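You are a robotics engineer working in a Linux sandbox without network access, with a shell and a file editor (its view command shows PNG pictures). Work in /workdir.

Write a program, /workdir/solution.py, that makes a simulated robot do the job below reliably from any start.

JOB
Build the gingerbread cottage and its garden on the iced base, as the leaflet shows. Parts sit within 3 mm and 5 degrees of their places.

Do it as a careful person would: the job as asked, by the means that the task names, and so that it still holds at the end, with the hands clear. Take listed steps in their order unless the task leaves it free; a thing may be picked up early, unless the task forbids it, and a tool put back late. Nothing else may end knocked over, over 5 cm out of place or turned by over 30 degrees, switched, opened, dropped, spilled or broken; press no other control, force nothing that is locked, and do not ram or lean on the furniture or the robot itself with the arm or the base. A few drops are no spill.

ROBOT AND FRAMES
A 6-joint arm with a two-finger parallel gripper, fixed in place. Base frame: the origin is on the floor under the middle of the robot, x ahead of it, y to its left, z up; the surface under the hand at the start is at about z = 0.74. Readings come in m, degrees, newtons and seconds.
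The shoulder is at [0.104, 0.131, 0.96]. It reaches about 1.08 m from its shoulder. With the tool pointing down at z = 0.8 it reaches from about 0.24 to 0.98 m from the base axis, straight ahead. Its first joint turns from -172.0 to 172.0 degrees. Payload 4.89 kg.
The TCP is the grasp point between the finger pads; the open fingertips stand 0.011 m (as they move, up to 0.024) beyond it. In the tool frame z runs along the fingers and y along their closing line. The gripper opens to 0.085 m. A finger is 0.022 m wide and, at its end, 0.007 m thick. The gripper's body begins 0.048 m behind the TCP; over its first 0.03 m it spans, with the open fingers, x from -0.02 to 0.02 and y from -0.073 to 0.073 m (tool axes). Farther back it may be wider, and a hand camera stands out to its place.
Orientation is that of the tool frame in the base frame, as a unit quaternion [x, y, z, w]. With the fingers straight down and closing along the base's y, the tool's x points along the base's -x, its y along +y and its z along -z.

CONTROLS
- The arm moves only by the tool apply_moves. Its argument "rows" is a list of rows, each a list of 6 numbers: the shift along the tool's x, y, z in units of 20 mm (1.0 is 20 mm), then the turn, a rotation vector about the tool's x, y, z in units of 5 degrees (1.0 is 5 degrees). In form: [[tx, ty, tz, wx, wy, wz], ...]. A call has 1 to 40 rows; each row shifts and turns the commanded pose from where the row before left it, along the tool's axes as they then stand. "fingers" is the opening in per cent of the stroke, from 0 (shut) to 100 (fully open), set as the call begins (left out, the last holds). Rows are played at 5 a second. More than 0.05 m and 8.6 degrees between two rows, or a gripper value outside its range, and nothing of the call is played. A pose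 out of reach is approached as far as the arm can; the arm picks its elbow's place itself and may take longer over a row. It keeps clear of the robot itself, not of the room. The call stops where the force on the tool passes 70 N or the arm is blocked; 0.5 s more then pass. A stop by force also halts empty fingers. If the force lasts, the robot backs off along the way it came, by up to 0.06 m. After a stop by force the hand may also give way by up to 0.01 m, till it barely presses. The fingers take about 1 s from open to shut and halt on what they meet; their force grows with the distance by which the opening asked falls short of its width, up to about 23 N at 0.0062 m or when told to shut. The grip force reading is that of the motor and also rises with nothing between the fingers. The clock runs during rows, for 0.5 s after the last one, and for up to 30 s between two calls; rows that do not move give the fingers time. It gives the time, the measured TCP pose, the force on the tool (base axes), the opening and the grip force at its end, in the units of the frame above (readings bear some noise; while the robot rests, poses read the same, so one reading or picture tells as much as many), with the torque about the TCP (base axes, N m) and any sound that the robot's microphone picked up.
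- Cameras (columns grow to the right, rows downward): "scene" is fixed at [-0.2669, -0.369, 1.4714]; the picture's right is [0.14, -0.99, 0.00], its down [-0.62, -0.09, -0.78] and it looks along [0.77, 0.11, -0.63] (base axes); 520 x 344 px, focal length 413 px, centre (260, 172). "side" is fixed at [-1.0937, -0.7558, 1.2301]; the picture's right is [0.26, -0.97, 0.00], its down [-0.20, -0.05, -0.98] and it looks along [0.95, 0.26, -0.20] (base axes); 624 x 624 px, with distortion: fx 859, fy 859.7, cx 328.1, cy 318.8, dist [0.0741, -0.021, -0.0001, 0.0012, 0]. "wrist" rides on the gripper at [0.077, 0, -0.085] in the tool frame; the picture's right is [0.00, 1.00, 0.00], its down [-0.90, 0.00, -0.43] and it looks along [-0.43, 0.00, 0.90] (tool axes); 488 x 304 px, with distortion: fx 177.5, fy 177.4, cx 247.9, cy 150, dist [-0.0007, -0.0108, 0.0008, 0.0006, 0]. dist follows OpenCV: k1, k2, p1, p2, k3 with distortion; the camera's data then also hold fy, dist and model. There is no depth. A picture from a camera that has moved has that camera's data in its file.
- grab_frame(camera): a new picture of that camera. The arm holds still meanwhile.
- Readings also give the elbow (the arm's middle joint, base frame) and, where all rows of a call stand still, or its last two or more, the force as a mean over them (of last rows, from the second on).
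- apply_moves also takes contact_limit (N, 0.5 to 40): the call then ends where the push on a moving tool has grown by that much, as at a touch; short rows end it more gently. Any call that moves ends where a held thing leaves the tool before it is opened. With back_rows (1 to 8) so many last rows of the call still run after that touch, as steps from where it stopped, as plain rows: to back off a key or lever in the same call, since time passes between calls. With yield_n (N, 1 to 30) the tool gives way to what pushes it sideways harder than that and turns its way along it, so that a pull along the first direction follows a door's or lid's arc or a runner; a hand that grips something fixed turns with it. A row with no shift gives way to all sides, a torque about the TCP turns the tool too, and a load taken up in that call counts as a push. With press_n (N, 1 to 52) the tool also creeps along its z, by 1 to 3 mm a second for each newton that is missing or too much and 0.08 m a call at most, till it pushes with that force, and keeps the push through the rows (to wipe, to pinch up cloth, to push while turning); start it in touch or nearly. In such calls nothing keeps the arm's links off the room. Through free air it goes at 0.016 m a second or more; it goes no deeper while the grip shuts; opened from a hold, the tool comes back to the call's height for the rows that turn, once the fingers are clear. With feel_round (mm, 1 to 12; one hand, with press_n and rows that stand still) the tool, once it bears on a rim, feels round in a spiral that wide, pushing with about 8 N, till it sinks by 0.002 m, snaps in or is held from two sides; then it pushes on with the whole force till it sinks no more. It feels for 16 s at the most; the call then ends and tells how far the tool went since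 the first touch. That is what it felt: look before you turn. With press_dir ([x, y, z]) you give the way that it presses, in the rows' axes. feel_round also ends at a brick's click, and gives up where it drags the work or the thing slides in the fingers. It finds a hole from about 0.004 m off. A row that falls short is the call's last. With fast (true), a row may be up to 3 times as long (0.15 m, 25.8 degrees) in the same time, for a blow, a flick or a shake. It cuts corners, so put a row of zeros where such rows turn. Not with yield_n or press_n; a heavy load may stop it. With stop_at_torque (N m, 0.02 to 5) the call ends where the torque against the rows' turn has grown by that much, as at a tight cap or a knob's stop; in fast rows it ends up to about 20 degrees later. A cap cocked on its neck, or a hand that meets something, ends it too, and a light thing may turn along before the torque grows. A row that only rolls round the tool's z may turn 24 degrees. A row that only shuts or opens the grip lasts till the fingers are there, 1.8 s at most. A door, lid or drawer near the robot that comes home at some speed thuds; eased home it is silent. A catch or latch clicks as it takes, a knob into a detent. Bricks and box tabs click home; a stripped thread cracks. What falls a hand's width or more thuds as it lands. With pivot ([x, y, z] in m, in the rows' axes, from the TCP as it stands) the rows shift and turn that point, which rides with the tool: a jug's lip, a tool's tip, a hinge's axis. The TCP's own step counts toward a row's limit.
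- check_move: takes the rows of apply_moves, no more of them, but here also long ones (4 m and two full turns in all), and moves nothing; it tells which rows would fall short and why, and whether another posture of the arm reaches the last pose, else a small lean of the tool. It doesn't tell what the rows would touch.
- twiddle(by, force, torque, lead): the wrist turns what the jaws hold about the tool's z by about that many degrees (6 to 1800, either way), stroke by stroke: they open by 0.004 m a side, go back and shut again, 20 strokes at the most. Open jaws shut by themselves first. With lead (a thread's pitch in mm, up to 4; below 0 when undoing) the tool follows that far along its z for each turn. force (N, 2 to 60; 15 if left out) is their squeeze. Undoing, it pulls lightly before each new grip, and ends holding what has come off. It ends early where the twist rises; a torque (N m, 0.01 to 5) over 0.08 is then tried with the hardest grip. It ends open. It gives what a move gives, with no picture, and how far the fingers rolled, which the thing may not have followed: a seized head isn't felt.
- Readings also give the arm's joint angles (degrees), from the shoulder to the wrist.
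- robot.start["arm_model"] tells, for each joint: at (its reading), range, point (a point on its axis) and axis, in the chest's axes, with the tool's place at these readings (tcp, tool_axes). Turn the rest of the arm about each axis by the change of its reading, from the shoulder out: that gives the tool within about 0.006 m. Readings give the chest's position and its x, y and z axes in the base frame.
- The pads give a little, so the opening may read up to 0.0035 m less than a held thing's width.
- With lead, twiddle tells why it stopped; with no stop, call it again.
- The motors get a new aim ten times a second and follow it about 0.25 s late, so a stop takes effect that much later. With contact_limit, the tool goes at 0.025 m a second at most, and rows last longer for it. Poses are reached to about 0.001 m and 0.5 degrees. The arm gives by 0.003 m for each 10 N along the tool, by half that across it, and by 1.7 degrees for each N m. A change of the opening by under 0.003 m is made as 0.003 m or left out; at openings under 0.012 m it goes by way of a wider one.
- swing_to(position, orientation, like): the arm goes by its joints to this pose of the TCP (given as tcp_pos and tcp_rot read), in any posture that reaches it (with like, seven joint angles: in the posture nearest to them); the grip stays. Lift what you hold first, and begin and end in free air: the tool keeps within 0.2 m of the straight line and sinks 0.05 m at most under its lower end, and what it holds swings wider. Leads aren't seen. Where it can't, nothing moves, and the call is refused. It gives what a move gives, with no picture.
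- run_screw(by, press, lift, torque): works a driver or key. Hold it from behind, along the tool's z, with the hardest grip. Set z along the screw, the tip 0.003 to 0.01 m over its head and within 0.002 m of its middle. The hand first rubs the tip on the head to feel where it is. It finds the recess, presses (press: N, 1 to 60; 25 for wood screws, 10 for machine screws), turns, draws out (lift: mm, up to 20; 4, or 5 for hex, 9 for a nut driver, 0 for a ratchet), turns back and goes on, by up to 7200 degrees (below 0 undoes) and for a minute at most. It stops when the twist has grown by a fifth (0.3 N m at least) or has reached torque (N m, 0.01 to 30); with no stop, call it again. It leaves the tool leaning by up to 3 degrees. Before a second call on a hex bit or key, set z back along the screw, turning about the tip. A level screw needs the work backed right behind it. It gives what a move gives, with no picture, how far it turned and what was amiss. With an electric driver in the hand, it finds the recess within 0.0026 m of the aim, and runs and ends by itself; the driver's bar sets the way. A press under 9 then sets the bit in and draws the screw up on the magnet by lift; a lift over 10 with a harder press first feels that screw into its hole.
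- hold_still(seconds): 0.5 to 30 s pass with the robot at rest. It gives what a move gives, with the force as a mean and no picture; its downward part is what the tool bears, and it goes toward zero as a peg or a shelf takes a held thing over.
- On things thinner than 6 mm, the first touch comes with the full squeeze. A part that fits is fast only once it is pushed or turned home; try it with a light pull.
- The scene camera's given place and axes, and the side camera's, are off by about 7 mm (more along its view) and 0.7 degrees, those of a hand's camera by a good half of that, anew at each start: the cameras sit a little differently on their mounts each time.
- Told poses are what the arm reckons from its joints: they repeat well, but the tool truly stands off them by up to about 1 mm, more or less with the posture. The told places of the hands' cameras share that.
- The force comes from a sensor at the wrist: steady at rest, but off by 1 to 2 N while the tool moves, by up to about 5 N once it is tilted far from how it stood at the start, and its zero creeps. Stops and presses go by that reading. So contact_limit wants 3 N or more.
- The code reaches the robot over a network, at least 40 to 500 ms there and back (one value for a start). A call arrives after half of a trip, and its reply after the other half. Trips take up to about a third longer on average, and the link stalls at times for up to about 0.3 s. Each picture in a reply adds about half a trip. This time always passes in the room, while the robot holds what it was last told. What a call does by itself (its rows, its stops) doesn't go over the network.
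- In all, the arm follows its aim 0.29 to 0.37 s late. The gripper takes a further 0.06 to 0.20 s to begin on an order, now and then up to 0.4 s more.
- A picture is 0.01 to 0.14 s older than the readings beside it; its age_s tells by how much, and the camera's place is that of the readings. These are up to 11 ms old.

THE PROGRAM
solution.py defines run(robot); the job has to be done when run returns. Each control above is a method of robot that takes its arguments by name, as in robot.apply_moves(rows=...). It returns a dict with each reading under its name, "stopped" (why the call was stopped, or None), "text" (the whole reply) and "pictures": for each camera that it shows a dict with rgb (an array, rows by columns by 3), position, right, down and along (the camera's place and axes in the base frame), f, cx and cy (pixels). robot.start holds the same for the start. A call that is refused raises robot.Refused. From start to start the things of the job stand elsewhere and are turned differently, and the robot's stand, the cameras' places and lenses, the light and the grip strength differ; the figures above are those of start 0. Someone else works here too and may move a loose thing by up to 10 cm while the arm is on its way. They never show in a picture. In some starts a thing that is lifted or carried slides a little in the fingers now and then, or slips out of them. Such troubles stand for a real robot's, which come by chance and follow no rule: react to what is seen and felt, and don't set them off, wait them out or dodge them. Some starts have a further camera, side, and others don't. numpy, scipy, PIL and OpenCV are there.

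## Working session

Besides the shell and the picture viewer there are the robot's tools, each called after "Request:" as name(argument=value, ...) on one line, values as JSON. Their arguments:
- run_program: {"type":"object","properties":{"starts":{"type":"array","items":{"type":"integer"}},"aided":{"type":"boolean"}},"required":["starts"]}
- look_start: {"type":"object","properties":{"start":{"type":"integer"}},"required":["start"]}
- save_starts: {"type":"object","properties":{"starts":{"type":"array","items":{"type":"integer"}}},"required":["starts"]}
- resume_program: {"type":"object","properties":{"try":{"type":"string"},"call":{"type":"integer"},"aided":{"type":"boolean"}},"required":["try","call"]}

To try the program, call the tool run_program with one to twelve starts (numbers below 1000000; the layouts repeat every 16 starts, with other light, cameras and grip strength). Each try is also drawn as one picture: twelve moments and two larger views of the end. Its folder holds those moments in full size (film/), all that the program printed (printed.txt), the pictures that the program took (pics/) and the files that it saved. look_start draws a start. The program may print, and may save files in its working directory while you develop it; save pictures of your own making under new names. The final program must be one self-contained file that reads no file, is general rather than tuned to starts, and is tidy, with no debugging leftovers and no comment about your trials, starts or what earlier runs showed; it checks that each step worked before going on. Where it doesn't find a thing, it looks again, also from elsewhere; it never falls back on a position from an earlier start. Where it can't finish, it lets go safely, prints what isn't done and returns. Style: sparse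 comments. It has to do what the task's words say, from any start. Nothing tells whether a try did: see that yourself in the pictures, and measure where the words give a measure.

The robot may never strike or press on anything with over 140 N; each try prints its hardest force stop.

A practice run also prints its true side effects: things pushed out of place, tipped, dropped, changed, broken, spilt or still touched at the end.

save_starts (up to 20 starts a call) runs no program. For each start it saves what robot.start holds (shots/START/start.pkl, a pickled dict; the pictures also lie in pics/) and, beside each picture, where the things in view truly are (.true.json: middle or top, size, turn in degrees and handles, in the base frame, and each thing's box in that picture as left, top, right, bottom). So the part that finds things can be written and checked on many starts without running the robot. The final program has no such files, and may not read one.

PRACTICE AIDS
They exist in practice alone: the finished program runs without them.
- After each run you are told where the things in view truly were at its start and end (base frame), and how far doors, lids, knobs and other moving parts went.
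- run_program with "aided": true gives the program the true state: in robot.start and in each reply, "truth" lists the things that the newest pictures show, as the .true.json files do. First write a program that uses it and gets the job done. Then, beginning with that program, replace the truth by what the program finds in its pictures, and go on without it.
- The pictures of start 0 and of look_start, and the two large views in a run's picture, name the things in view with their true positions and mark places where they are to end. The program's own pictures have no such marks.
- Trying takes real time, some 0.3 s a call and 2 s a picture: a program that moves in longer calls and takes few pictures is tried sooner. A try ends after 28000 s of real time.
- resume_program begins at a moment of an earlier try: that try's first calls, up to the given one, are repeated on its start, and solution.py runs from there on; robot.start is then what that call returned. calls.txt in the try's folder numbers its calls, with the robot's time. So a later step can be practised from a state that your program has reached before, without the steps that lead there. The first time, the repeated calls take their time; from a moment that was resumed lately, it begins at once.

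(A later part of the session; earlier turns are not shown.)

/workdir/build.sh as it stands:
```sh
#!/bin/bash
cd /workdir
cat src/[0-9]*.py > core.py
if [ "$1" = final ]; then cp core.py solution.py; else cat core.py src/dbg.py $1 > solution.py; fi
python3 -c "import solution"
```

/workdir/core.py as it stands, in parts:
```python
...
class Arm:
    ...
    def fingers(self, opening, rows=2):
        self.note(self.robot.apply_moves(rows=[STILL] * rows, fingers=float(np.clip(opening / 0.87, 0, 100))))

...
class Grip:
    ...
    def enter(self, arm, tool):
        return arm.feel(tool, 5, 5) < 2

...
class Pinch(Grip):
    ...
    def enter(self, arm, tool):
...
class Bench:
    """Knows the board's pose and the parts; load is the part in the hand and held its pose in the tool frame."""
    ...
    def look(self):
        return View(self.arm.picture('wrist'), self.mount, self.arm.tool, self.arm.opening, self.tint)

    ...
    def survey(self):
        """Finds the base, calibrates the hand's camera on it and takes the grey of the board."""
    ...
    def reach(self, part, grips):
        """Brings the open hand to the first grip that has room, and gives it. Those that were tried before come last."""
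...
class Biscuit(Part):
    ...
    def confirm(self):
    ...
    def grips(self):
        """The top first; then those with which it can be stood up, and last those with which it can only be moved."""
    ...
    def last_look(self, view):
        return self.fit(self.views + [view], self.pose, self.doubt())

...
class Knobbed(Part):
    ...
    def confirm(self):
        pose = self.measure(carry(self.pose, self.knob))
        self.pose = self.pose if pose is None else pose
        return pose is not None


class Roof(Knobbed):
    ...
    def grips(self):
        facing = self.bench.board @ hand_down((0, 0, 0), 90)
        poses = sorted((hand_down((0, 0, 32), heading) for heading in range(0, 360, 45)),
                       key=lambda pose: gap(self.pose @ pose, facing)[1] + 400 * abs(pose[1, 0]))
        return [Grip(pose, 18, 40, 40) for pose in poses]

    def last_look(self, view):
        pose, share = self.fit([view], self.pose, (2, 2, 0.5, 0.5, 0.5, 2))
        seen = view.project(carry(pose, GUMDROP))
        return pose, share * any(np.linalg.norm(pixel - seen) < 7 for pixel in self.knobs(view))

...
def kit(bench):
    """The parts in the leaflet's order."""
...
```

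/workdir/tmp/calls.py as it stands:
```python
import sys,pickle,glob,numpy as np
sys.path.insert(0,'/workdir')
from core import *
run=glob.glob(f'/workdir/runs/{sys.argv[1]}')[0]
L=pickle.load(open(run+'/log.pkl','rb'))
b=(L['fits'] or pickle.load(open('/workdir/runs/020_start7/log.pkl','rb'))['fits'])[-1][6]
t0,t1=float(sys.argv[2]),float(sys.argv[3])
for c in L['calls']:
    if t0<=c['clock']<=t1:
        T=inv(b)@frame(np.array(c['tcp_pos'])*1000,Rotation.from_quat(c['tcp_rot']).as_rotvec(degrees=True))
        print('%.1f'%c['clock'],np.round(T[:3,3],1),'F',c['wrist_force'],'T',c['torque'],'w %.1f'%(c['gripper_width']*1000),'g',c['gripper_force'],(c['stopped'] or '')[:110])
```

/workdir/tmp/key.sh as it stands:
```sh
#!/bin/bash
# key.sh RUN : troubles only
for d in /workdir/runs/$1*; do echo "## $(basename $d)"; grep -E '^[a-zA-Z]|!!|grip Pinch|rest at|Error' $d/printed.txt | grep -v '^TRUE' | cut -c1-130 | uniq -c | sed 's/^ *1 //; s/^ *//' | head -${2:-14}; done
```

Request:
run_program(starts=[11,12,13,14,15,16,17,20], aided=true)

```text
start 11: the program ran to its end; ended at 652 s after 302 calls; force stops 0; side effects: none; picture: runs/038_start11/film.png
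truly, at the start (base frame, m): gingerbread wall middle [0.704, -0.067, 0.783], turned -135.0 degrees; gingerbread wall middle [0.753, -0.117, 0.783], turned -135.0 degrees; door gable middle [0.803, -0.166, 0.809], turned -135.0 degrees; window gable middle [0.852, -0.216, 0.809], turned -135.0 degrees; gingerbread roof middle [0.299, -0.452, 0.763], turned 103.0 degrees; gingerbread roof middle [0.4, -0.527, 0.763], turned -45.0 degrees; striped candy stick middle [0.283, -0.573, 0.77], turned -135.0 degrees; notched tree biscuit middle [0.477, -0.583, 0.791], turned -135.0 degrees; pointed tree biscuit middle [0.407, -0.654, 0.802], turned -135.0 degrees; orange lollipop middle [0.669, -0.227, 0.76], turned 104.0 degrees; iced cottage base middle [0.562, -0.35, 0.759], turned -135.0 degrees; grey biscuit board middle [0.562, -0.35, 0.755], turned -135.0 degrees
truly, at the end (base frame, m): gingerbread wall middle [0.617, -0.303, 0.791], turned 135.0 degrees; gingerbread wall middle [0.557, -0.363, 0.791], turned 135.0 degrees; door gable middle [0.559, -0.304, 0.827], turned -135.0 degrees; window gable middle [0.616, -0.361, 0.827], turned -135.0 degrees; gingerbread roof middle [0.614, -0.306, 0.867], turned -135.0 degrees; gingerbread roof middle [0.56, -0.359, 0.867], turned -135.0 degrees; striped candy stick middle [0.587, -0.332, 0.892], turned -135.0 degrees; notched tree biscuit middle [0.482, -0.38, 0.799], turned -135.0 degrees; pointed tree biscuit middle [0.482, -0.38, 0.81], turned 135.0 degrees; orange lollipop middle [0.54, -0.445, 0.798], turned -38.0 degrees; iced cottage base middle [0.562, -0.35, 0.759], turned -135.0 degrees; grey biscuit board middle [0.562, -0.35, 0.755], turned -135.0 degrees
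                                                                                                                                                                                                                                                                                                                                                                                                                                                                                                                                                                                                                                                                                                                                                                                                                                                                                                                                                                                                                                                                                                                                                                                                                                                                                                                                                                                                                                                                                                                                                                                                                                                                                                                                                                                                                                                                                                                                                                                                                                                                                                                                                                                                                                                                                                                                                                                                                                                                                                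                                                            
END t=652 cpu 34 views 80 not done: []

start 12: the program ran to its end; ended at 1733 s after 824 calls; force stops 0; side effects: cottage tree broken; picture: runs/038_start12/film.png
truly, at the start (base frame, m): gingerbread wall middle [0.597, -0.103, 0.783], turned -135.0 degrees; gingerbread wall middle [0.647, -0.152, 0.783], turned -135.0 degrees; door gable middle [0.696, -0.202, 0.809], turned -135.0 degrees; window gable middle [0.746, -0.251, 0.809], turned -135.0 degrees; gingerbread roof middle [0.223, -0.491, 0.763], turned -45.0 degrees; gingerbread roof middle [0.293, -0.562, 0.763], turned -45.0 degrees; striped candy stick middle [0.177, -0.608, 0.77], turned -135.0 degrees; notched tree biscuit middle [0.371, -0.619, 0.791], turned -135.0 degrees; pointed tree biscuit middle [0.3, -0.689, 0.802], turned -135.0 degrees; orange lollipop middle [0.826, -0.231, 0.756], turned 159.0 degrees; iced cottage base middle [0.456, -0.385, 0.759], turned -135.0 degrees; grey biscuit board middle [0.456, -0.385, 0.755], turned -135.0 degrees
truly, at the end (base frame, m): gingerbread wall middle [0.51, -0.337, 0.791], turned 135.0 degrees; gingerbread wall middle [0.451, -0.397, 0.791], turned 135.0 degrees; door gable middle [0.452, -0.338, 0.827], turned -135.0 degrees; window gable middle [0.509, -0.396, 0.827], turned -135.0 degrees; gingerbread roof middle [0.508, -0.341, 0.867], turned 45.0 degrees; gingerbread roof middle [0.454, -0.393, 0.867], turned -135.0 degrees; striped candy stick middle [0.481, -0.367, 0.892], turned -135.0 degrees; notched tree biscuit middle [-3.391, 17.113, -59.959], turned -135.0 degrees; pointed tree biscuit middle [0.3, -0.689, 0.802], turned -135.0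 degrees; orange lollipop middle [0.823, -0.23, 0.756], turned 157.0 degrees; iced cottage base middle [0.456, -0.385, 0.759], turned -135.0 degrees; grey biscuit board middle [0.456, -0.385, 0.755], turned -135.0 degrees
                                                                                                                                                                                                                                                                                                                                                                                                                                                                                                                                                                                                                                                                                                                                                                                                                                                                                                                                                                                                                                                                                                                                                                                                                                                                                                                                                                                                                                                                                                                                                                                                                                                                                                                                                                                                                                                                                                                                                                                                                                                                                                                                                                                                                                                                  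                                                                                                                                                                                                                                             
END t=1733 cpu 193 views 348 not done: ['notched tree', 'pointed tree', 'lollipop']

start 13: the program ran to its end; ended at 715 s after 350 calls; force stops 0; side effects: none; picture: runs/038_start13/film.png
truly, at the start (base frame, m): gingerbread wall middle [0.598, -0.032, 0.783], turned -135.0 degrees; gingerbread wall middle [0.647, -0.081, 0.783], turned -135.0 degrees; door gable middle [0.697, -0.131, 0.809], turned -135.0 degrees; window gable middle [0.746, -0.18, 0.809], turned -135.0 degrees; gingerbread roof middle [0.223, -0.421, 0.763], turned -45.0 degrees; gingerbread roof middle [0.293, -0.491, 0.763], turned -45.0 degrees; striped candy stick middle [0.177, -0.537, 0.77], turned -135.0 degrees; notched tree biscuit middle [0.371, -0.548, 0.791], turned -135.0 degrees; pointed tree biscuit middle [0.301, -0.619, 0.802], turned -135.0 degrees; orange lollipop middle [0.365, -0.187, 0.756], turned 2.0 degrees; iced cottage base middle [0.456, -0.315, 0.759], turned -135.0 degrees; grey biscuit board middle [0.456, -0.315, 0.755], turned -135.0 degrees
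truly, at the end (base frame, m): gingerbread wall middle [0.51, -0.267, 0.791], turned 135.0 degrees; gingerbread wall middle [0.451, -0.326, 0.791], turned 135.0 degrees; door gable middle [0.451, -0.268, 0.827], turned -135.0 degrees; window gable middle [0.509, -0.325, 0.827], turned -135.0 degrees; gingerbread roof middle [0.506, -0.27, 0.867], turned 45.0 degrees; gingerbread roof middle [0.453, -0.323, 0.867], turned -135.0 degrees; striped candy stick middle [0.48, -0.298, 0.892], turned -135.0 degrees; notched tree biscuit middle [0.376, -0.344, 0.799], turned -135.0 degrees; pointed tree biscuit middle [0.376, -0.345, 0.81], turned 135.0 degrees; orange lollipop middle [0.435, -0.41, 0.798], turned 150.0 degrees; iced cottage base middle [0.456, -0.314, 0.759], turned -135.0 degrees; grey biscuit board middle [0.456, -0.315, 0.755], turned -135.0 degrees
                                                                                                                                                                                                                                                                                                                                                                                                                                                                                                                                                                                                                                                                                                                                                                                                                                                                                                                                                                                                                                                                                                                                                                                                                                                                                                                                                                                                                                                                                                                                                                                  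                                                                                                                                                                                                                                                                                                                                                                                                                                                                                                                                                                                                                                                                                                                                                                                                                                                                                                                                                                          
END t=715 cpu 39 views 90 not done: []

start 14: the program ran to its end; ended at 782 s after 362 calls; force stops 0; side effects: none; picture: runs/038_start14/film.png
truly, at the start (base frame, m): gingerbread wall middle [0.704, -0.138, 0.783], turned -135.0 degrees; gingerbread wall middle [0.753, -0.188, 0.783], turned -135.0 degrees; door gable middle [0.803, -0.237, 0.809], turned -135.0 degrees; window gable middle [0.852, -0.287, 0.809], turned -135.0 degrees; gingerbread roof middle [0.329, -0.527, 0.763], turned -45.0 degrees; gingerbread roof middle [0.4, -0.608, 0.763], turned -50.0 degrees; striped candy stick middle [0.283, -0.644, 0.77], turned -135.0 degrees; notched tree biscuit middle [0.477, -0.654, 0.791], turned -135.0 degrees; pointed tree biscuit middle [0.406, -0.725, 0.802], turned -135.0 degrees; orange lollipop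 middle [0.729, -0.474, 0.754], turned 112.0 degrees; iced cottage base middle [0.562, -0.421, 0.759], turned -135.0 degrees; grey biscuit board middle [0.562, -0.421, 0.755], turned -135.0 degrees
truly, at the end (base frame, m): gingerbread wall middle [0.616, -0.374, 0.791], turned 135.0 degrees; gingerbread wall middle [0.557, -0.433, 0.791], turned 135.0 degrees; door gable middle [0.558, -0.376, 0.827], turned -135.0 degrees; window gable middle [0.614, -0.432, 0.827], turned -135.0 degrees; gingerbread roof middle [0.612, -0.377, 0.867], turned 45.0 degrees; gingerbread roof middle [0.559, -0.43, 0.867], turned -135.0 degrees; striped candy stick middle [0.587, -0.404, 0.892], turned -135.0 degrees; notched tree biscuit middle [0.482, -0.451, 0.799], turned -135.0 degrees; pointed tree biscuit middle [0.482, -0.451, 0.81], turned 135.0 degrees; orange lollipop middle [0.541, -0.517, 0.798], turned -151.0 degrees; iced cottage base middle [0.562, -0.421, 0.759], turned -135.0 degrees; grey biscuit board middle [0.562, -0.421, 0.755], turned -135.0 degrees
                                                                                                                                                                                                                                                                                                                                                                                                                                                                                                                                                                                                                                                                                                                                                                                                                                                                                                                                                                                                                                                                                                                                                                                                                                                                                                                                                                        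                                                                                                                                                                                                                                                                                                                                                                                                                                                                                                                                                                                                                                                                                                                                                                                                                                                                                                                                                                                                                                                                                                                                                                                    
END t=782 cpu 35 views 95 not done: []

start 15: the program ran to its end; ended at 742 s after 361 calls; force stops 0; side effects: none; picture: runs/038_start15/film.png
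truly, at the start (base frame, m): gingerbread wall middle [0.739, -0.173, 0.783], turned -135.0 degrees; gingerbread wall middle [0.788, -0.223, 0.783], turned -135.0 degrees; door gable middle [0.838, -0.272, 0.809], turned -135.0 degrees; window gable middle [0.887, -0.322, 0.809], turned -135.0 degrees; gingerbread roof middle [0.364, -0.562, 0.763], turned -45.0 degrees; gingerbread roof middle [0.435, -0.633, 0.763], turned -45.0 degrees; striped candy stick middle [0.318, -0.679, 0.77], turned -135.0 degrees; notched tree biscuit middle [0.513, -0.689, 0.791], turned -135.0 degrees; pointed tree biscuit middle [0.442, -0.76, 0.802], turned -135.0 degrees; orange lollipop middle [0.866, -0.165, 0.76], turned 62.0 degrees; iced cottage base middle [0.598, -0.456, 0.759], turned -135.0 degrees; grey biscuit board middle [0.598, -0.456, 0.755], turned -135.0 degrees
truly, at the end (base frame, m): gingerbread wall middle [0.651, -0.408, 0.791], turned 135.0 degrees; gingerbread wall middle [0.593, -0.468, 0.791], turned 135.0 degrees; door gable middle [0.593, -0.409, 0.827], turned -135.0 degrees; window gable middle [0.651, -0.466, 0.827], turned -135.0 degrees; gingerbread roof middle [0.649, -0.411, 0.867], turned 45.0 degrees; gingerbread roof middle [0.595, -0.464, 0.867], turned -135.0 degrees; striped candy stick middle [0.622, -0.438, 0.892], turned -135.0 degrees; notched tree biscuit middle [0.517, -0.486, 0.799], turned -135.0 degrees; pointed tree biscuit middle [0.517, -0.486, 0.81], turned 135.0 degrees; orange lollipop middle [0.577, -0.55, 0.798], turned 120.0 degrees; iced cottage base middle [0.597, -0.456, 0.759], turned -135.0 degrees; grey biscuit board middle [0.597, -0.456, 0.755], turned -135.0 degrees
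                                                                                                                                                                                                                                                                                                                                                                                                                                                                                                                                                                                                                                                                                                                                                                                                                                                                                                                                                                                                                                                                                                                                                                                                                                                                                                                                                                                                                                                                                                                                                                                                                                                                                                                                                                                                                                                                                                                                                                                                                                                                                                                                                                                                                                                                                                                                                                                                                                                                                                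                                                            
END t=742 cpu 53 views 95 not done: []

start 16: the program ran to its end; ended at 896 s after 369 calls; force stops 0; side effects: none; picture: runs/038_start16/film.png
truly, at the start (base frame, m): gingerbread wall middle [0.668, -0.032, 0.783], turned -135.0 degrees; gingerbread wall middle [0.718, -0.081, 0.783], turned -135.0 degrees; door gable middle [0.767, -0.131, 0.809], turned -135.0 degrees; window gable middle [0.817, -0.18, 0.809], turned -135.0 degrees; gingerbread roof middle [0.293, -0.421, 0.763], turned -45.0 degrees; gingerbread roof middle [0.364, -0.492, 0.763], turned -45.0 degrees; striped candy stick middle [0.247, -0.537, 0.77], turned -135.0 degrees; notched tree biscuit middle [0.442, -0.548, 0.791], turned -135.0 degrees; pointed tree biscuit middle [0.371, -0.619, 0.802], turned -135.0 degrees; orange lollipop middle [0.761, -0.284, 0.754], turned 11.0 degrees; iced cottage base middle [0.527, -0.315, 0.759], turned -135.0 degrees; grey biscuit board middle [0.527, -0.315, 0.755], turned -135.0 degrees
truly, at the end (base frame, m): gingerbread wall middle [0.582, -0.268, 0.791], turned 135.0 degrees; gingerbread wall middle [0.523, -0.327, 0.791], turned 135.0 degrees; door gable middle [0.525, -0.269, 0.827], turned -135.0 degrees; window gable middle [0.581, -0.325, 0.827], turned -135.0 degrees; gingerbread roof middle [0.579, -0.27, 0.867], turned 45.0 degrees; gingerbread roof middle [0.526, -0.323, 0.867], turned -135.0 degrees; striped candy stick middle [0.552, -0.296, 0.892], turned -135.0 degrees; notched tree biscuit middle [0.447, -0.345, 0.799], turned -135.0 degrees; pointed tree biscuit middle [0.447, -0.346, 0.81], turned 135.0 degrees; orange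 lollipop middle [0.506, -0.409, 0.798], turned 36.0 degrees; iced cottage base middle [0.527, -0.315, 0.759], turned -135.0 degrees; grey biscuit board middle [0.527, -0.315, 0.755], turned -135.0 degrees
                                                                                                                                                                                                                                                                                                                                                                                                                                                                                                                                                                                                                                                                                                                                                                                                                                                                                                                                                                                                                                                                                                                                                                                                                                                                                                                                                                                                                                                                                                                                                                                                                                                                                                                                                                                                                                                                                                                                                                                                                                                                                                                                                                                                                                                                                  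                                                                                                                                                                                                                                                                          
END t=896 cpu 43 views 96 not done: []

start 17: the program ran to its end; ended at 800 s after 392 calls; force stops 0; side effects: none; picture: runs/038_start17/film.png
truly, at the start (base frame, m): gingerbread wall middle [0.598, -0.173, 0.783], turned -135.0 degrees; gingerbread wall middle [0.647, -0.223, 0.783], turned -135.0 degrees; door gable middle [0.697, -0.272, 0.809], turned -135.0 degrees; window gable middle [0.746, -0.322, 0.809], turned -135.0 degrees; gingerbread roof middle [0.188, -0.533, 0.763], turned -26.0 degrees; gingerbread roof middle [0.313, -0.649, 0.763], turned 127.0 degrees; striped candy stick middle [0.177, -0.679, 0.77], turned -135.0 degrees; notched tree biscuit middle [0.371, -0.689, 0.791], turned -135.0 degrees; pointed tree biscuit middle [0.301, -0.76, 0.802], turned -135.0 degrees; orange lollipop middle [0.6, -0.504, 0.76], turned -40.0 degrees; iced cottage base middle [0.456, -0.456, 0.759], turned -135.0 degrees; grey biscuit board middle [0.456, -0.456, 0.755], turned -135.0 degrees; cottage leaflet middle [0.904, -0.417, 0.873], turned -141.0 degrees
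truly, at the end (base frame, m): gingerbread wall middle [0.511, -0.41, 0.791], turned 135.0 degrees; gingerbread wall middle [0.452, -0.469, 0.791], turned 135.0 degrees; door gable middle [0.453, -0.412, 0.827], turned -135.0 degrees; window gable middle [0.51, -0.468, 0.827], turned -135.0 degrees; gingerbread roof middle [0.507, -0.413, 0.867], turned 45.0 degrees; gingerbread roof middle [0.455, -0.466, 0.867], turned 45.0 degrees; striped candy stick middle [0.481, -0.44, 0.892], turned -135.0 degrees; notched tree biscuit middle [0.377, -0.487, 0.799], turned -135.0 degrees; pointed tree biscuit middle [0.376, -0.487, 0.81], turned 135.0 degrees; orange lollipop middle [0.324, -0.617, 0.76], turned -137.0 degrees; iced cottage base middle [0.456, -0.456, 0.759], turned -135.0 degrees; grey biscuit board middle [0.456, -0.456, 0.755], turned -135.0 degrees; knurled collar nut middle [0.308, -0.654, 0.469], turned -135.0 degrees
                                                                                                                                                                                                                                                                                                                                                                                                                                                                                                                                                                                                                                                                                                                                                                                                                                                                                                                                                                                                                                                                                                                                                                                                                                                                                                                                                                                                                                                                                                          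                                                                                                                                                                                                                                                                                                                                                                                                                                                                                                                                                                                                                                                                                                                                                                                                                                                                                                                                                                                              
END t=800 cpu 33 views 86 not done: ['left roof', 'right roof', 'candy stick', 'lollipop']

start 20: the program ran to its end; ended at 949 s after 429 calls; force stops 0; side effects: none; picture: runs/038_start20/film.png
truly, at the start (base frame, m): gingerbread wall middle [0.739, -0.032, 0.783], turned -135.0 degrees; gingerbread wall middle [0.788, -0.081, 0.783], turned -135.0 degrees; door gable middle [0.841, -0.134, 0.809], turned -135.0 degrees; window gable middle [0.887, -0.18, 0.809], turned -135.0 degrees; gingerbread roof middle [0.364, -0.421, 0.763], turned -45.0 degrees; gingerbread roof middle [0.435, -0.491, 0.763], turned -45.0 degrees; striped candy stick middle [0.318, -0.537, 0.77], turned -135.0 degrees; notched tree biscuit middle [0.513, -0.548, 0.791], turned -135.0 degrees; pointed tree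 biscuit middle [0.442, -0.619, 0.802], turned -135.0 degrees; orange lollipop middle [0.827, -0.078, 0.76], turned -46.0 degrees
truly, at the end (base frame, m): gingerbread wall middle [0.653, -0.267, 0.791], turned 135.0 degrees; gingerbread wall middle [0.593, -0.327, 0.791], turned 135.0 degrees; door gable middle [0.596, -0.269, 0.827], turned -135.0 degrees; window gable middle [0.652, -0.325, 0.827], turned -135.0 degrees; gingerbread roof middle [0.651, -0.271, 0.867], turned 45.0 degrees; gingerbread roof middle [0.596, -0.323, 0.867], turned 45.0 degrees; striped candy stick middle [0.622, -0.296, 0.892], turned -135.0 degrees; notched tree biscuit middle [0.518, -0.345, 0.799], turned -135.0 degrees; pointed tree biscuit middle [0.518, -0.345, 0.81], turned 135.0 degrees; orange lollipop middle [0.575, -0.409, 0.798], turned -30.0 degrees; iced cottage base middle [0.598, -0.315, 0.759], turned -135.0 degrees; grey biscuit board middle [0.598, -0.315, 0.755], turned -135.0 degrees; cottage leaflet middle [0.95, -0.44, 0.873], turned -116.0 degrees
                                                                                                                                                                                                                                                                                                                                                                                                                                                                                                                                                                                                                                                                                                                                                                                                                                                                                                                                                                                                                                                                                                                                                                                                                                                                                                                                                                          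                                                                                                                                                                                                                                                                                                                                                                                                                                                                                                                                                                                                                                                                                                                                                                                                                                                                                                                                                                                                                                                                                                                                                                                 
END t=949 cpu 68 views 118 not done: []
```

```bash
cd /workdir; bash tmp/key.sh 038 40; python3 tmp/ev.py 038
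```

```text
## 038_start11
The cottage and its garden are built.
END t=652 cpu 34 views 80 not done: []
## 038_start12
lollipop: it was not found
right roof: it is no longer there
!! t=576.8 ['heard: crash']
rest at [210.0, 0.0, 0.0] [-0.0, -0.0, -90.0]
notched tree: it had turned in the fingers
notched tree: the fingers did not close on it
grip Pinch w 36 [-0.0, 19.6, -6.7] [19.6, -19.6, 88.4] tilt 16
notched tree: it is no longer there
3 notched tree: it was not found
Stopped: the notched tree could not be put in its place. Not done: notched tree, pointed tree, lollipop
END t=1733 cpu 193 views 348 not done: ['notched tree', 'pointed tree', 'lollipop']
## 038_start13
rest at [210.0, 0.0, 0.0] [-0.0, -0.0, -90.0]
notched tree: it had turned in the fingers
!! t=613.9 ['stopped in row 2: the held thing left the tool; the commanded pose is now the measured one']
The cottage and its garden are built.
END t=715 cpu 39 views 90 not done: []
## 038_start14
rest at [213.1, -9.6, 14.4] [67.2, 70.4, -67.3]
The cottage and its garden are built.
END t=782 cpu 35 views 95 not done: []
## 038_start15
rest at [-180.0, 75.0, 0.0] [-0.0, -0.0, -90.0]
rest at [-181.7, -24.4, 14.3] [61.4, 67.6, -67.5]
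The cottage and its garden are built.
END t=742 cpu 53 views 95 not done: []
## 038_start16
rest at [-177.7, 95.4, 14.4] [68.6, 70.2, -68.1]
rest at [-180.0, 49.7, 14.3] [62.4, 61.3, -74.7]
The cottage and its garden are built.
END t=896 cpu 43 views 96 not done: []
## 038_start17
lollipop: it did not go into its hole
20 lollipop: its tip did not touch the icing
Stopped: the lollipop could not be put in its place. Not done: left roof, right roof, candy stick, lollipop
rest at [210.0, -8.4, 26.0] [51.0, 53.5, -77.1]
END t=800 cpu 33 views 86 not done: ['left roof', 'right roof', 'candy stick', 'lollipop']
## 038_start20
grip Pinch w 13.8 [52.5, -20.8, 68.4] [-113.4, 113.4, 25.1] tilt 25
rest at [-180.0, 0.0, 0.0] [0.0, 0.0, 60.0]
rest at [-180.0, 0.0, 0.0] [-0.0, -0.0, -90.0]
right wall: it had turned in the fingers
!! t=472.2 ['stopped in row 5: the held thing left the tool; the commanded pose is now the measured one']
right roof: it slipped out of the fingers
3 lollipop: the fingers met something
rest at [-180.0, -25.5, 14.3] [67.5, 62.8, -75.1]
The cottage and its garden are built.
END t=949 cpu 68 views 118 not done: []
038_start11 door 0.4 loll 1.0/0 notc 0.4 poin 0.4 roofL 0.7 roofR 0.6 stic 0.6 wallL 0.6 wallR 1.0 wind 0.9
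038_start12 door 1.5 loll 463.6/70 notc 63348.1 poin 283.8 roofL 0.8 roofR 1.1 stic 0.8 wallL 1.1 wallR 0.4 wind 0.1
038_start13 door 1.7 loll 0.7/0 notc 1.0 poin 0.2 roofL 1.3 roofR 1.5 stic 1.5 wallL 0.6 wallR 0.6 wind 0.2
038_start14 door 1.4 loll 1.6/2 notc 0.3 poin 0.3 roofL 1.3 roofR 1.7 stic 1.1 wallL 0.9 wallR 0.4 wind 1.4
038_start15 door 1.4 loll 1.1/1 notc 0.7 poin 0.7 roofL 1.0 roofR 1.1 stic 0.7 wallL 1.2 wallR 0.4 wind 0.8
038_start16 door 1.8 loll 0.6/2 notc 0.1 poin 1.0 roofL 1.2 roofR 0.9 stic 1.1 wallL 1.1 wallR 1.2 wind 1.2
038_start17 door 2.0 loll 37.5/14 notc 1.0 poin 0.6 roofL 1.1 roofR 1.4 stic 1.7 wallL 1.4 wallR 1.3 wind 1.6
038_start20 door 2.1 loll 1.4/2 notc 0.4 poin 0.4 roofL 2.4 roofR 0.3 stic 1.1 wallL 1.1 wallR 0.6 wind 1.5
door [0.  0.2 0. ] [0.9 1.3 0. ]
loll [ 0.2  0.  -0.3] [0.8 0.7 0. ]
notc [-0.1 -0.1  0. ] [0.2 0.6 0. ]
poin [ 0.2 -0.   0. ] [0.3 0.5 0. ]
roofL [-0.3  0.2 -0. ] [0.9 0.9 0. ]
roofR [ 0.3 -0.3 -0. ] [0.7 0.8 0. ]
stic [ 0.1  0.  -0.5] [0.8 0.7 0. ]
wallL [0.1 0.1 0. ] [0.5 0.9 0. ]
wallR [-0.   0.4  0. ] [0.4 0.6 0. ]
wind [-0.2  0.4  0. ] [0.8 0.6 0. ]
```

```bash
cd /workdir && grep -n "" runs/038_start12/printed.txt | sed -n '/confirm notched/,$p' | head -50 | cut -c1-170; grep -n "" runs/038_start17/printed.txt | sed -n '/confirm lollipop/,$p' | tail -40 | cut -c1-170
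```

```text
137:== confirm notched tree t=559 cpu 34 call 269
138:  fit#45 NOTCHED_TREE v[90] 0.67 by [0.3, -0.2, -0.2] [-0.3, 0.0, -0.2] at [225.3, 104.8, -0.2] [-0.3, 0.0, -0.2]
139:== fetch notched tree t=564 cpu 34 call 271
140:  grip Clasp w 7 [0.0, 0.0, 72.0] [-180.0, 0.0, 0.0] tilt 0
141:  fit#46 NOTCHED_TREE v[90, 91] 0.65 by [0.0, -0.4, -0.0] [-0.3, 0.0, -0.3] at [225.4, 104.4, -0.2] [-0.6, 0.0, -0.4]
142:  feel left 0.00 [ 0.2  0.3 -0.5]  [-0.5  0.8  0.1] w 23.6 g 0.1
143:  !! t=576.8 ['heard: crash']
144:  grasped w 8.0 g 32.5 held [-0.6, -0.1, 71.4] [-179.9, 0.2, -0.2]
145:== put notched tree t=579 cpu 34 call 279
146:  feel left 0.00 [-0.   0.2  0.2]  [-0.6  0.9 -0.5] w 8.0 g 31.8
147:  touch-down: held [-0.6, 0.0, 69.7] [180.0, -0.0, -0.0]
148:  T v92 true-est [236.8 110.9 -22.4] tilt 0
149:  fit#47 NOTCHED_TREE v[92] 0.30 by [0.0, -0.0, 0.0] [0.0, -0.0, -0.0] at [87.8, -4.9, 34.3] [0.1, 0.2, -0.1]
150:  rest at [210.0, 0.0, 0.0] [-0.0, -0.0, -90.0]
151:  feel left 0.61 [-0.3 -0.2 -0.6] stop [-0.7  0.6  0.5] w 8.0 g 32.1
152:notched tree: it had turned in the fingers
153:  feel left 0.00 [0.4 0.1 0.1]  [-0.2  0.2  0.3] w 22.0 g 0.0
154:  feel left 0.00 [ 0.2 -0.1  0.9]  [-1.1  0.2 -0.5] w 22.0 g 0.0
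155:== confirm left roof t=608 cpu 35 call 289
156:  fit#48 ROOF v[93] 0.69 by [-0.0, -0.1, 0.1] [-0.1, -0.0, -0.2] at [-58.9, 5.1, 107.2] [-68.8, -0.2, 166.2]
157:== confirm right roof t=612 cpu 35 call 291
158:  fit#49 ROOF v[94] 0.81 by [0.7, -0.6, -0.1] [0.0, 0.1, -0.0] at [-2.1, 4.4, 108.0] [0.0, 45.1, -0.0]
159:== confirm candy stick t=616 cpu 35 call 293
160:  fit#50 STICK v[95] 0.88 by [0.1, 0.0, -0.2] [0.1, -0.0, -0.2] at [-30.9, 5.3, 142.6] [0.1, -0.3, -0.4]
161:== hunt notched tree t=620 cpu 35 call 295
162:  fit#51 NOTCHED_TREE v[98, 99, 100] 0.34 by [1.8, 1.0, 0.8] [0.4, -0.6, 1.3] at [209.5, 12.5, -10.8] [22.8, -22.0, 90.7]
163:  fit#52 NOTCHED_TREE v[98, 99, 100] 0.34 by [0.7, 0.4, -1.2] [-0.3, -0.2, -1.2] at [211.1, -28.1, 60.9] [-114.3, 109.2, 28.3]
164:  fit#53 NOTCHED_TREE v[98, 99, 100] 0.34 by [1.7, 0.9, 2.2] [0.2, -2.8, 1.3] at [209.7, 12.2, -9.6] [25.0, -24.2, 90.0]
165:  fit#54 NOTCHED_TREE v[98, 99, 100] 0.34 by [0.2, 1.0, -0.9] [-0.1, 0.4, -2.6] at [210.7, -28.0, 60.4] [-115.2, 107.9, 27.9]
166:  fit#55 NOTCHED_TREE v[98, 99, 100] 0.33 by [1.7, 1.1, 0.7] [0.5, -0.7, 1.7] at [209.6, 12.4, -10.6] [22.8, -22.0, 90.6]
167:  fit#56 NOTCHED_TREE v[98, 99, 100] 0.34 by [1.1, 0.4, -0.8] [-0.3, -0.3, -1.5] at [211.2, -28.1, 60.9] [-114.2, 109.4, 28.3]
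168:  fit#57 NOTCHED_TREE v[98, 99, 100] 0.28 by [1.8, 1.2, 2.7] [0.4, -2.4, 0.4] at [209.7, 12.0, -9.3] [25.2, -24.5, 89.7]
169:  fit#58 NOTCHED_TREE v[98, 99, 100] 0.35 by [-0.6, 0.8, -1.7] [-0.3, 0.9, -1.1] at [210.9, -28.4, 60.9] [-114.4, 108.6, 28.2]
170:  fit#59 NOTCHED_TREE v[98, 99, 100] 0.35 by [2.1, 0.7, 2.3] [0.1, -3.2, 1.5] at [209.7, 12.0, -9.4] [25.1, -24.3, 89.9]
171:  fit#60 NOTCHED_TREE v[98, 99, 100] 0.34 by [0.2, 1.0, -1.0] [-0.0, 0.2, -2.9] at [210.7, -28.0, 60.6] [-115.3, 108.0, 27.8]
172:  fit#61 NOTCHED_TREE v[98, 99, 100] 0.31 by [1.1, 0.9, 0.9] [0.3, -0.1, 1.4] at [209.5, 17.4, -11.9] [28.4, -27.4, 89.2]
173:  fit#62 NOTCHED_TREE v[98, 99, 100] 0.30 by [2.2, 0.4, 2.0] [-0.3, -3.1, -1.4] at [211.4, -31.0, 50.7] [-107.5, 103.2, 37.3]
174:  fit#63 NOTCHED_TREE v[101, 102, 103] 0.34 by [0.1, -1.6, 1.3] [-1.6, -0.1, -1.8] at [209.3, 113.5, 0.1] [-50.8, 23.7, -169.5]
175:  fit#64 NOTCHED_TREE v[101, 102, 103] 0.40 by [0.2, 1.0, -0.6] [2.2, -1.0, 2.8] at [253.5, 93.2, 65.3] [-157.1, -0.6, 48.6]
176:  fit#65 NOTCHED_TREE v[101, 102, 103] 0.26 by [0.6, -0.1, 1.4] [0.2, -0.8, -2.3] at [209.0, 111.8, -0.2] [-51.3, 20.6, -169.1]
177:  fit#66 NOTCHED_TREE v[101, 102, 103] 0.40 by [-0.7, 1.2, 0.3] [2.5, 0.6, 3.2] at [252.3, 93.3, 64.7] [-157.7, -0.5, 46.2]
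178:  fit#67 NOTCHED_TREE v[101, 102, 103] 0.27 by [0.4, -1.6, 1.8] [-1.4, -0.6, -1.8] at [209.1, 113.2, 0.0] [-51.3, 22.9, -169.3]
179:  fit#68 NOTCHED_TREE v[101, 102, 103] 0.39 by [-0.6, 1.1, 0.0] [2.5, 0.5, 2.6] at [252.4, 93.4, 64.6] [-157.7, -0.4, 46.4]
180:  fit#69 NOTCHED_TREE v[101, 102, 103] 0.31 by [-0.3, -2.1, 1.1] [-2.2, -0.0, -1.8] at [209.3, 113.5, 0.1] [-50.7, 24.0, -169.0]
181:  fit#70 NOTCHED_TREE v[101, 102, 103] 0.33 by [0.1, 1.3, -1.2] [1.3, -1.9, 2.4] at [253.9, 93.0, 65.9] [-157.7, -2.7, 50.1]
182:  fit#71 NOTCHED_TREE v[101, 102, 103] 0.26 by [-0.2, -0.9, 1.2] [-0.8, -0.2, -1.9] at [209.0, 112.3, -0.1] [-51.3, 21.6, -169.1]
183:  fit#72 NOTCHED_TREE v[101, 102, 103] 0.33 by [-0.2, 1.2, -1.3] [1.2, -1.6, 2.2] at [253.9, 93.1, 66.0] [-158.0, -2.6, 50.2]
184:  fit#73 NOTCHED_TREE v[101, 102, 103] 0.31 by [0.2, -1.7, 1.1] [-1.8, -0.3, -1.8] at [209.4, 113.7, 0.1] [-50.4, 24.0, -169.6]
185:  fit#74 NOTCHED_TREE v[101, 102, 103] 0.40 by [-0.9, 1.0, 0.3] [2.0, 0.3, 3.0] at [252.0, 93.3, 65.5] [-158.0, -0.3, 46.2]
186:  fit#75 NOTCHED_TREE v[106, 107, 108] 0.25 by [-0.6, -0.2, -0.8] [-1.9, 2.3, 0.9] at [-5.2, 36.0, 106.9] [12.2, 53.5, 8.5]
243:lollipop: its tip did not touch the icing
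244:  feel left 0.00 [-1.  -0.6 -1.9]  [3.2 0.  3.1] w 27.6 g 10.9
245:== put lollipop t=736 cpu 32 call 364
246:  landed off 2.20 mm 0.08 deg
247:  feel left 0.00 [-1.1 -0.1 -0.7]  [3.9 0.1 3.4] w 27.6 g 11.0
248:lollipop: its tip did not touch the icing
249:  feel left 0.00 [-1.3 -0.3 -0.5]  [3.5 0.  2.9] w 27.6 g 10.8
250:== put lollipop t=742 cpu 32 call 367
251:  landed off 1.86 mm 0.08 deg
252:  feel left 0.00 [-0.4 -0.  -1.3]  [3.8 0.  3. ] w 27.6 g 11.4
253:lollipop: its tip did not touch the icing
254:  feel left 0.00 [-0.6 -0.8 -1.5]  [3.7 0.  3.3] w 27.6 g 11.2
255:== put lollipop t=748 cpu 32 call 370
256:  landed off 1.88 mm 0.08 deg
257:  feel left 0.00 [-0.6 -0.1 -0.4]  [ 3.6 -0.1  3.4] w 27.6 g 11.0
258:lollipop: its tip did not touch the icing
259:  feel left 0.00 [-1.1 -0.  -1. ]  [ 3.8 -0.3  2.7] w 27.6 g 11.1
260:== put lollipop t=754 cpu 33 call 373
261:  feel left 0.00 [-0.6 -0.6 -1.4]  [3.6 0.2 3.5] w 27.6 g 11.1
262:lollipop: its tip did not touch the icing
263:  feel left 0.00 [-1.  -0.5 -1.6]  [3.4 0.2 3. ] w 27.6 g 11.0
264:== put lollipop t=760 cpu 33 call 376
265:  feel left 0.00 [-0.8 -1.  -0.7]  [ 3.3 -0.1  3.5] w 27.6 g 10.7
266:lollipop: its tip did not touch the icing
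267:  feel left 0.00 [-1.3 -0.8 -1. ]  [3.8 0.2 3. ] w 27.6 g 10.9
268:== put lollipop t=766 cpu 33 call 379
269:  feel left 0.00 [-1.3 -1.3 -1.4]  [3.8 0.  3.5] w 27.6 g 11.0
270:lollipop: its tip did not touch the icing
271:  feel left 0.00 [-1.4 -1.1 -1.1]  [3.4 0.  3.1] w 27.6 g 10.7
272:== put lollipop t=772 cpu 33 call 382
273:  landed off 2.12 mm 0.43 deg
274:  feel left 0.00 [-1.6 -0.7 -0.6]  [ 3.7 -0.1  3.7] w 27.6 g 10.9
275:lollipop: its tip did not touch the icing
276:  feel left 0.00 [-1.5  0.  -1.2]  [3.6 0.  2.6] w 27.6 g 10.4
277:Stopped: the lollipop could not be put in its place. Not done: left roof, right roof, candy stick, lollipop
278:== put_aside lollipop t=778 cpu 33 call 385
279:  rest at [210.0, -8.4, 26.0] [51.0, 53.5, -77.1]
280:  feel left 0.00 [ 0.1  0.  -0.5]  [ 1.   0.6 -0.5] w 27.6 g 10.7
281:                                                                                                                                                                      
282:END t=800 cpu 33 views 86 not done: ['left roof', 'right roof', 'candy stick', 'lollipop']
```

```bash
cd /workdir && python3 tmp/calls.py 038_start12 568 580 | cut -c1-150; python3 - <<'EOF'
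import pickle,glob,re
# all closings on trees: sequence of (w,g) readings
for d in sorted(glob.glob('runs/03[078]*')):
    L=pickle.load(open(d+'/log.pkl','rb')); txt=open(d+'/printed.txt').read()
    out=[]
    for m in re.finditer(r'== fetch (\w+) tree t=(\d+)',txt):
        t0=int(m.group(2)); seq=[]; started=False
        for c in L['calls']:
            if t0<c['clock']<t0+40:
                w=c['gripper_width']*1000
                if w<20: seq.append('%.1f/%.1f'%(w,c['gripper_force']))
                if w<9 and c['gripper_force']>2: break
        out.append(m.group(1)[0]+' '+' '.join(seq))
    print(d[5:8],d[14:],' | '.join(out))
EOF
```

```text
568.4 [225.7 104.8 118.1] F [-1.2, 1.0, -0.5] T [-0.14, -0.17, 0.0] w 23.6 g 0.1 
570.2 [225.6 104.9 110.9] F [-0.7, 0.4, -0.1] T [-0.06, -0.1, 0.0] w 23.6 g 0.1 
572.8 [225.6 104.9  72.3] F [-0.5, 0.8, 0.1] T [-0.11, -0.06, 0.01] w 23.6 g 0.1 
574.3 [225.7 104.9  72.4] F [-1.0, 0.3, 0.5] T [-0.04, -0.14, -0.01] w 13.7 g 0.1 
576.8 [225.9 105.2  71.2] F [-0.3, 0.2, -0.5] T [-0.02, -0.05, 0.01] w 8.0 g 32.5 
578.7 [225.9 105.1  89.9] F [-0.9, 0.8, -1.1] T [-0.11, -0.13, -0.01] w 8.0 g 32.0 
030 0 n 14.1/0.1 7.2/2.8 | p 14.1/0.0 7.2/2.4
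030 1 n 13.9/0.0 7.2/2.1 | p 13.9/0.0 7.2/3.6
030 4 n 14.0/0.0 6.8/3.6 | p 14.0/0.1 7.2/4.2
030 7 n 14.1/0.1 6.9/1.9 14.1/0.0 6.9/1.7 14.1/0.1 6.9/2.0 14.1/0.1 6.9/1.8 6.9/1.7 6.9/2.1 | p 14.1/0.1 6.9/2.6
037 10 n 13.7/0.1 6.8/3.1 | p 14.0/0.1 7.2/3.6
037 11 
037 2 n 14.1/0.0 7.0/3.6 | p 14.1/0.1 6.7/3.6
037 3 n 13.6/0.0 7.6/0.0 13.6/0.1 6.8/0.3 14.0/0.0 6.8/3.0 | p 14.0/0.0 6.8/4.7
037 5 n 13.6/0.1 7.1/0.0 13.3/0.0 6.8/0.4 13.9/0.0 6.8/3.4 | p 13.9/0.1 6.8/4.3
037 6 n 14.0/0.0 6.6/1.7 14.0/0.0 6.6/2.5 | p 14.0/0.1 7.0/2.9
037 8 n 13.6/0.0 7.3/0.1 13.2/0.1 6.8/0.2 14.1/0.1 6.8/3.2 | p 14.1/0.0 6.8/4.3
037 9 n 13.3/0.0 6.8/0.2 13.9/0.1 6.8/3.2 | p 13.9/0.1 7.1/3.2
038 11 n 14.1/0.0 6.8/3.5 | p 14.1/0.0 7.2/3.9
038 12 n 13.7/0.1 8.0/32.5 | n 14.1/0.0 5.5/0.1 13.7/0.2 5.5/0.0 13.7/0.0 5.1/0.1 13.1/0.2 6.5/0.2 | n 
038 13 n 13.3/0.0 6.8/1.1 13.9/0.1 6.8/1.7 13.9/0.0 6.8/2.8 | n 13.6/0.1 7.1/0.0 13.3/0.1 6.8/0.5 13.9/0.0 6.8/2.8 | p 13.9/0.1 7.1/2.9
038 14 n 14.0/0.0 6.8/2.5 | p 14.0/0.0 7.2/2.7
038 15 n 14.0/0.2 6.8/3.6 | p 14.0/0.0 6.8/4.7
038 16 n 13.6/0.0 7.6/0.0 13.6/0.0 6.8/0.1 14.0/0.1 6.8/3.4 | p 14.0/0.0 7.2/4.7
038 17 n 14.0/0.0 7.1/3.2 | p 14.0/0.1 6.9/4.0
038 20 n 14.0/0.0 7.1/4.0 | p 14.0/0.1 7.1/4.8
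```

```bash
cd /workdir && grep -l "crash" runs/*/printed.txt; for f in $(grep -l "crash" runs/*/printed.txt | grep -v 038); do echo "## $f"; grep -B3 -A2 crash $f | cut -c1-200 | head -24; done; ls tmp/*.py | tr '\n' ' '
```

```text
runs/009_start7/printed.txt
runs/010_start7/printed.txt
runs/012_start7/printed.txt
runs/015_start7/printed.txt
runs/016_start7/printed.txt
runs/017_start1/printed.txt
runs/017_start2/printed.txt
runs/017_start3/printed.txt
runs/031_start3/printed.txt
runs/038_start12/printed.txt
## runs/009_start7/printed.txt
  landed off 0.69 mm 0.21 deg
  fit#44 NOTCHED_TREE views [56, 57] share 0.61 moved [-0.14, -0.52, -0.08] [-0.71, -0.02, -0.2] at [225.58, 104.03, -0.19] [-0.47, -0.02, -0.36]
  feel left 0.00 [-0.29 -0.29 -0.23]  [-0.9 -0.2  0.1] w 23.7
  !! t=283.2 ['heard: crash']
  shut -> 8.4 [-0.9   0.3   0.12] 22.8
  landed off 0.68 mm 0.45 deg
--
  fit#50 POINTED_TREE views [67] share 0.56 moved [0.0, -0.43, 0.0] [0.35, -0.0, -0.16] at [77.31, -36.04, 97.6] [0.1, -0.44, -90.21]
  fit#51 BASE_TOP views [67] share 0.00 moved [0.0, 0.0, 0.0] [0.0, 0.0, 0.0] at [0.0, 0.0, 0.0] [0.0, 0.0, 0.0]
  landed off 0.36 mm 0.46 deg
  !! t=333.4 ['heard: crash']
  feel left 18.90 [ -0.17   0.09 -18.9 ] stop [-0.6  0.1 -0.3] w 8.1
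  landed off 0.83 mm 0.20 deg
## runs/010_start7/printed.txt
14 301.6 [0.4076, -0.5128, 0.8216] [-0.92, 0.43, 0.05] [-0.04, -0.13, 0.02] 0.0117 0.1 []
2 303.5 [0.4076, -0.5128, 0.8216] [-0.9, 0.43, 0.02] [-0.08, -0.14, 0.02] 0.0069 20.4 []
14 305.3 [0.4076, -0.5128, 0.8216] [-0.9, 0.43, 0.05] [-0.07, -0.13, 0.02] 0.0117 0.2 []
1 307.2 [0.4076, -0.5128, 0.8215] [-0.86, 0.42, -0.01] [-0.07, -0.12, 0.02] 0.0084 23.0 ['heard: crash']
14 309.0 [0.4076, -0.5128, 0.8215] [-0.87, 0.43, -0.15] [-0.07, -0.18, 0.02] 0.012 0.0 []
0 310.9 [0.4076, -0.5128, 0.8215] [-0.85, 0.42, -0.07] [-0.08, -0.18, 0.02] 0.0 17.8 []
## runs/012_start7/printed.txt
push 284.9 [0.4077, -0.5127, 0.8216] [-1.05, 0.74, 2.51] [-0.1, -0.11, 0.01] 0.0069 19.9 []
push 286.5 [0.4077, -0.5128, 0.8216] [-1.27, 1.18, 4.85] [0.0, -0.12, 0.01] 0.0069 20.5 []
push 288.1 [0.4077, -0.5128, 0.8216] [-1.53, 1.7, 7.12] [0.01, -0.1, 0.0] 0.0069 20.3 []
push 289.6 [0.408, -0.5128, 0.8175] [-0.69, 0.27, 1.27] [-0.03, -0.03, 0.01] 0.0081 21.3 ['heard: crash']
## runs/015_start7/printed.txt
down [0.4081, -0.5129, 0.792] [-0.6, 0.2, 0.5] 0.0237 0.0 []
grip [0.4078, -0.5125, 0.7918] [-1.15, 0.66, 0.7] 0.0069 19.6 []
open [0.4077, -0.5124, 0.7918] [-0.66, -0.04, 0.5] 0.0225 0.1 []
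grip [0.4075, -0.5124, 0.7923] [-1.07, 0.95, 1.02] 0.0075 23.1 ['heard: crash']
## runs/016_start7/printed.txt
  landed off 0.27 mm 0.29 deg
  landed off 0.17 mm 0.29 deg
  feel left 0.00 [-0.07  0.19  0.52]  [-0.9  0.6  0.2] w 6.9
  !! t=293.6 ['heard: crash']
  landed off 0.94 mm 0.12 deg
  feel left 0.00 [ 0.91 -0.11  0.56]  [-0.1  0.5  0.2] w 8.1
## runs/017_start1/printed.txt
  landed off 0.68 mm 0.28 deg
LIGHT ['8.6%:8.1/0.0', '8.0%:6.7/3.1', '7.5%:6.7/3.9', '7.0%:6.7/3.9']
TWO-STEP ['8.4%:7.5/0.1', '4.6%:6.7/10.1', '8.4%:7.5/0.0', '4.6%:6.7/12.7']
  !! t=134.2 ['heard: crash']
MOVING ['5.5%:8.4/22.2 CRASH', '5.5%:5.2/0.0']
PLAIN ['5.5%:4.9/0.0', '5.5%:5.2/0.1', '5.5%:4.9/0.1', '4.5%:3.5/0.2', '0.0%:0.0/28.0']
## runs/017_start2/printed.txt
  feel left 0.00 [ 0.2  -0.66  0.43]  [0.  0.5 0. ] w 24.0
  landed off 0.73 mm 0.14 deg
LIGHT ['8.6%:8.0/0.2', '8.0%:6.7/2.9', '7.5%:6.7/2.7', '7.0%:6.7/2.7']
  !! t=130.4 ['heard: crash']
TWO-STEP ['8.4%:8.0/0.1', '4.6%:7.7/18.3 CRASH', '8.4%:8.0/0.1', '4.6%:3.8/0.0']
MOVING ['5.5%:3.8/0.0', '5.5%:4.5/0.1']
## runs/017_start3/printed.txt
  feel left 0.00 [-0.15 -0.03  0.19]  [ 0.2 -0.2  0.5] w 24.0
  landed off 0.60 mm 0.19 deg
LIGHT ['8.6%:8.0/0.1', '8.0%:6.8/3.6', '7.5%:6.8/4.2', '7.0%:6.8/3.5']
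  !! t=136.1 ['heard: crash']
TWO-STEP ['8.4%:7.6/0.0', '4.6%:7.6/20.9 CRASH', '8.4%:8.0/0.1', '4.6%:4.0/0.0']
MOVING ['5.5%:3.6/0.1', '5.5%:5.6/0.0']
## runs/031_start3/printed.txt
  feel left 0.66 [ 0.4  0.7 -0.7] stop [0.4 0.4 1. ] w 6.8 g 2.8
  touch-down: held [-0.3, -0.0, 71.6] [-180.0, 0.0, 0.0]
DROPPED notched tree at [ 78. -35.  73.]
  !! t=920.3 ['heard: crash']
notched tree: dev drop
  feel left 0.00 [ 0.4  0.1 -0.4]  [0.7 0.7 0.6] w 21.2 g 0.1
tmp/armov.py tmp/both.py tmp/cal0.py tmp/cal1.py tmp/calls.py tmp/cov1.py tmp/dent.py tmp/dent2.py tmp/drop.py tmp/ev.py tmp/exp1.py tmp/exp10.py tmp/exp2.py tmp/exp3.py tmp/exp4.py tmp/exp5.py tmp/exp6.py tmp/exp7.py tmp/exp8.py tmp/exp9.py tmp/fits.py tmp/foot.py tmp/fore.py tmp/fore2.py tmp/geo.py tmp/imp.py tmp/inhand.py tmp/inhand2.py tmp/inhand3.py tmp/inhand4.py tmp/inhand_data.py tmp/lay.py tmp/leaf.py tmp/lg.py tmp/lol.py tmp/masks.py tmp/mont.py tmp/pipe1.py tmp/plant.py tmp/rect.py tmp/rel.py tmp/replan.py tmp/roof1.py tmp/roof2.py tmp/scale.py tmp/slips.py tmp/slips2.py tmp/sq.py tmp/st1.py tmp/st2.py tmp/st3.py tmp/st4.py tmp/st5.py tmp/st6.py tmp/strip.py tmp/t1.py tmp/t_check.py tmp/tip.py tmp/topple.py tmp/tr.py tmp/track1.py tmp/track2.py tmp/zoom.py 
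```

```bash
cd /workdir && cat > tmp/jaw.py <<'EOF'
def _run(robot):
    b = Bench(robot); arm = b.arm
    b.survey(); b.parts = kit(b)
    def series(tag, pres, asks, n):
        for pre in pres:
            for ask in asks:
                out = []
                for k in range(n):
                    arm.fingers(pre); w0 = arm.opening
                    arm.fingers(ask, rows=5)
                    out.append('%.1f>%.1f/%.1f' % (w0, arm.opening, arm.squeeze))
                print(tag, pre, ask, ' '.join(out))
    series('EMPTY', (10.5, 12, 14, 20), (7.0, 6.7), 6)
    part = b.parts[2]
    part.confirm()
    grip = b.reach(part, part.grips())
    part.pose = part.last_look(b.look())[0]
    grip.enter(arm, part.pose @ grip.pose)
    series('GABLE', (10.5, 14), (7.6, 7.3, 7.0, 6.7, 6.4, 6.1, 5.8, 5.4), 8)
EOF
./build.sh tmp/jaw.py
```

```text
(no output)
```

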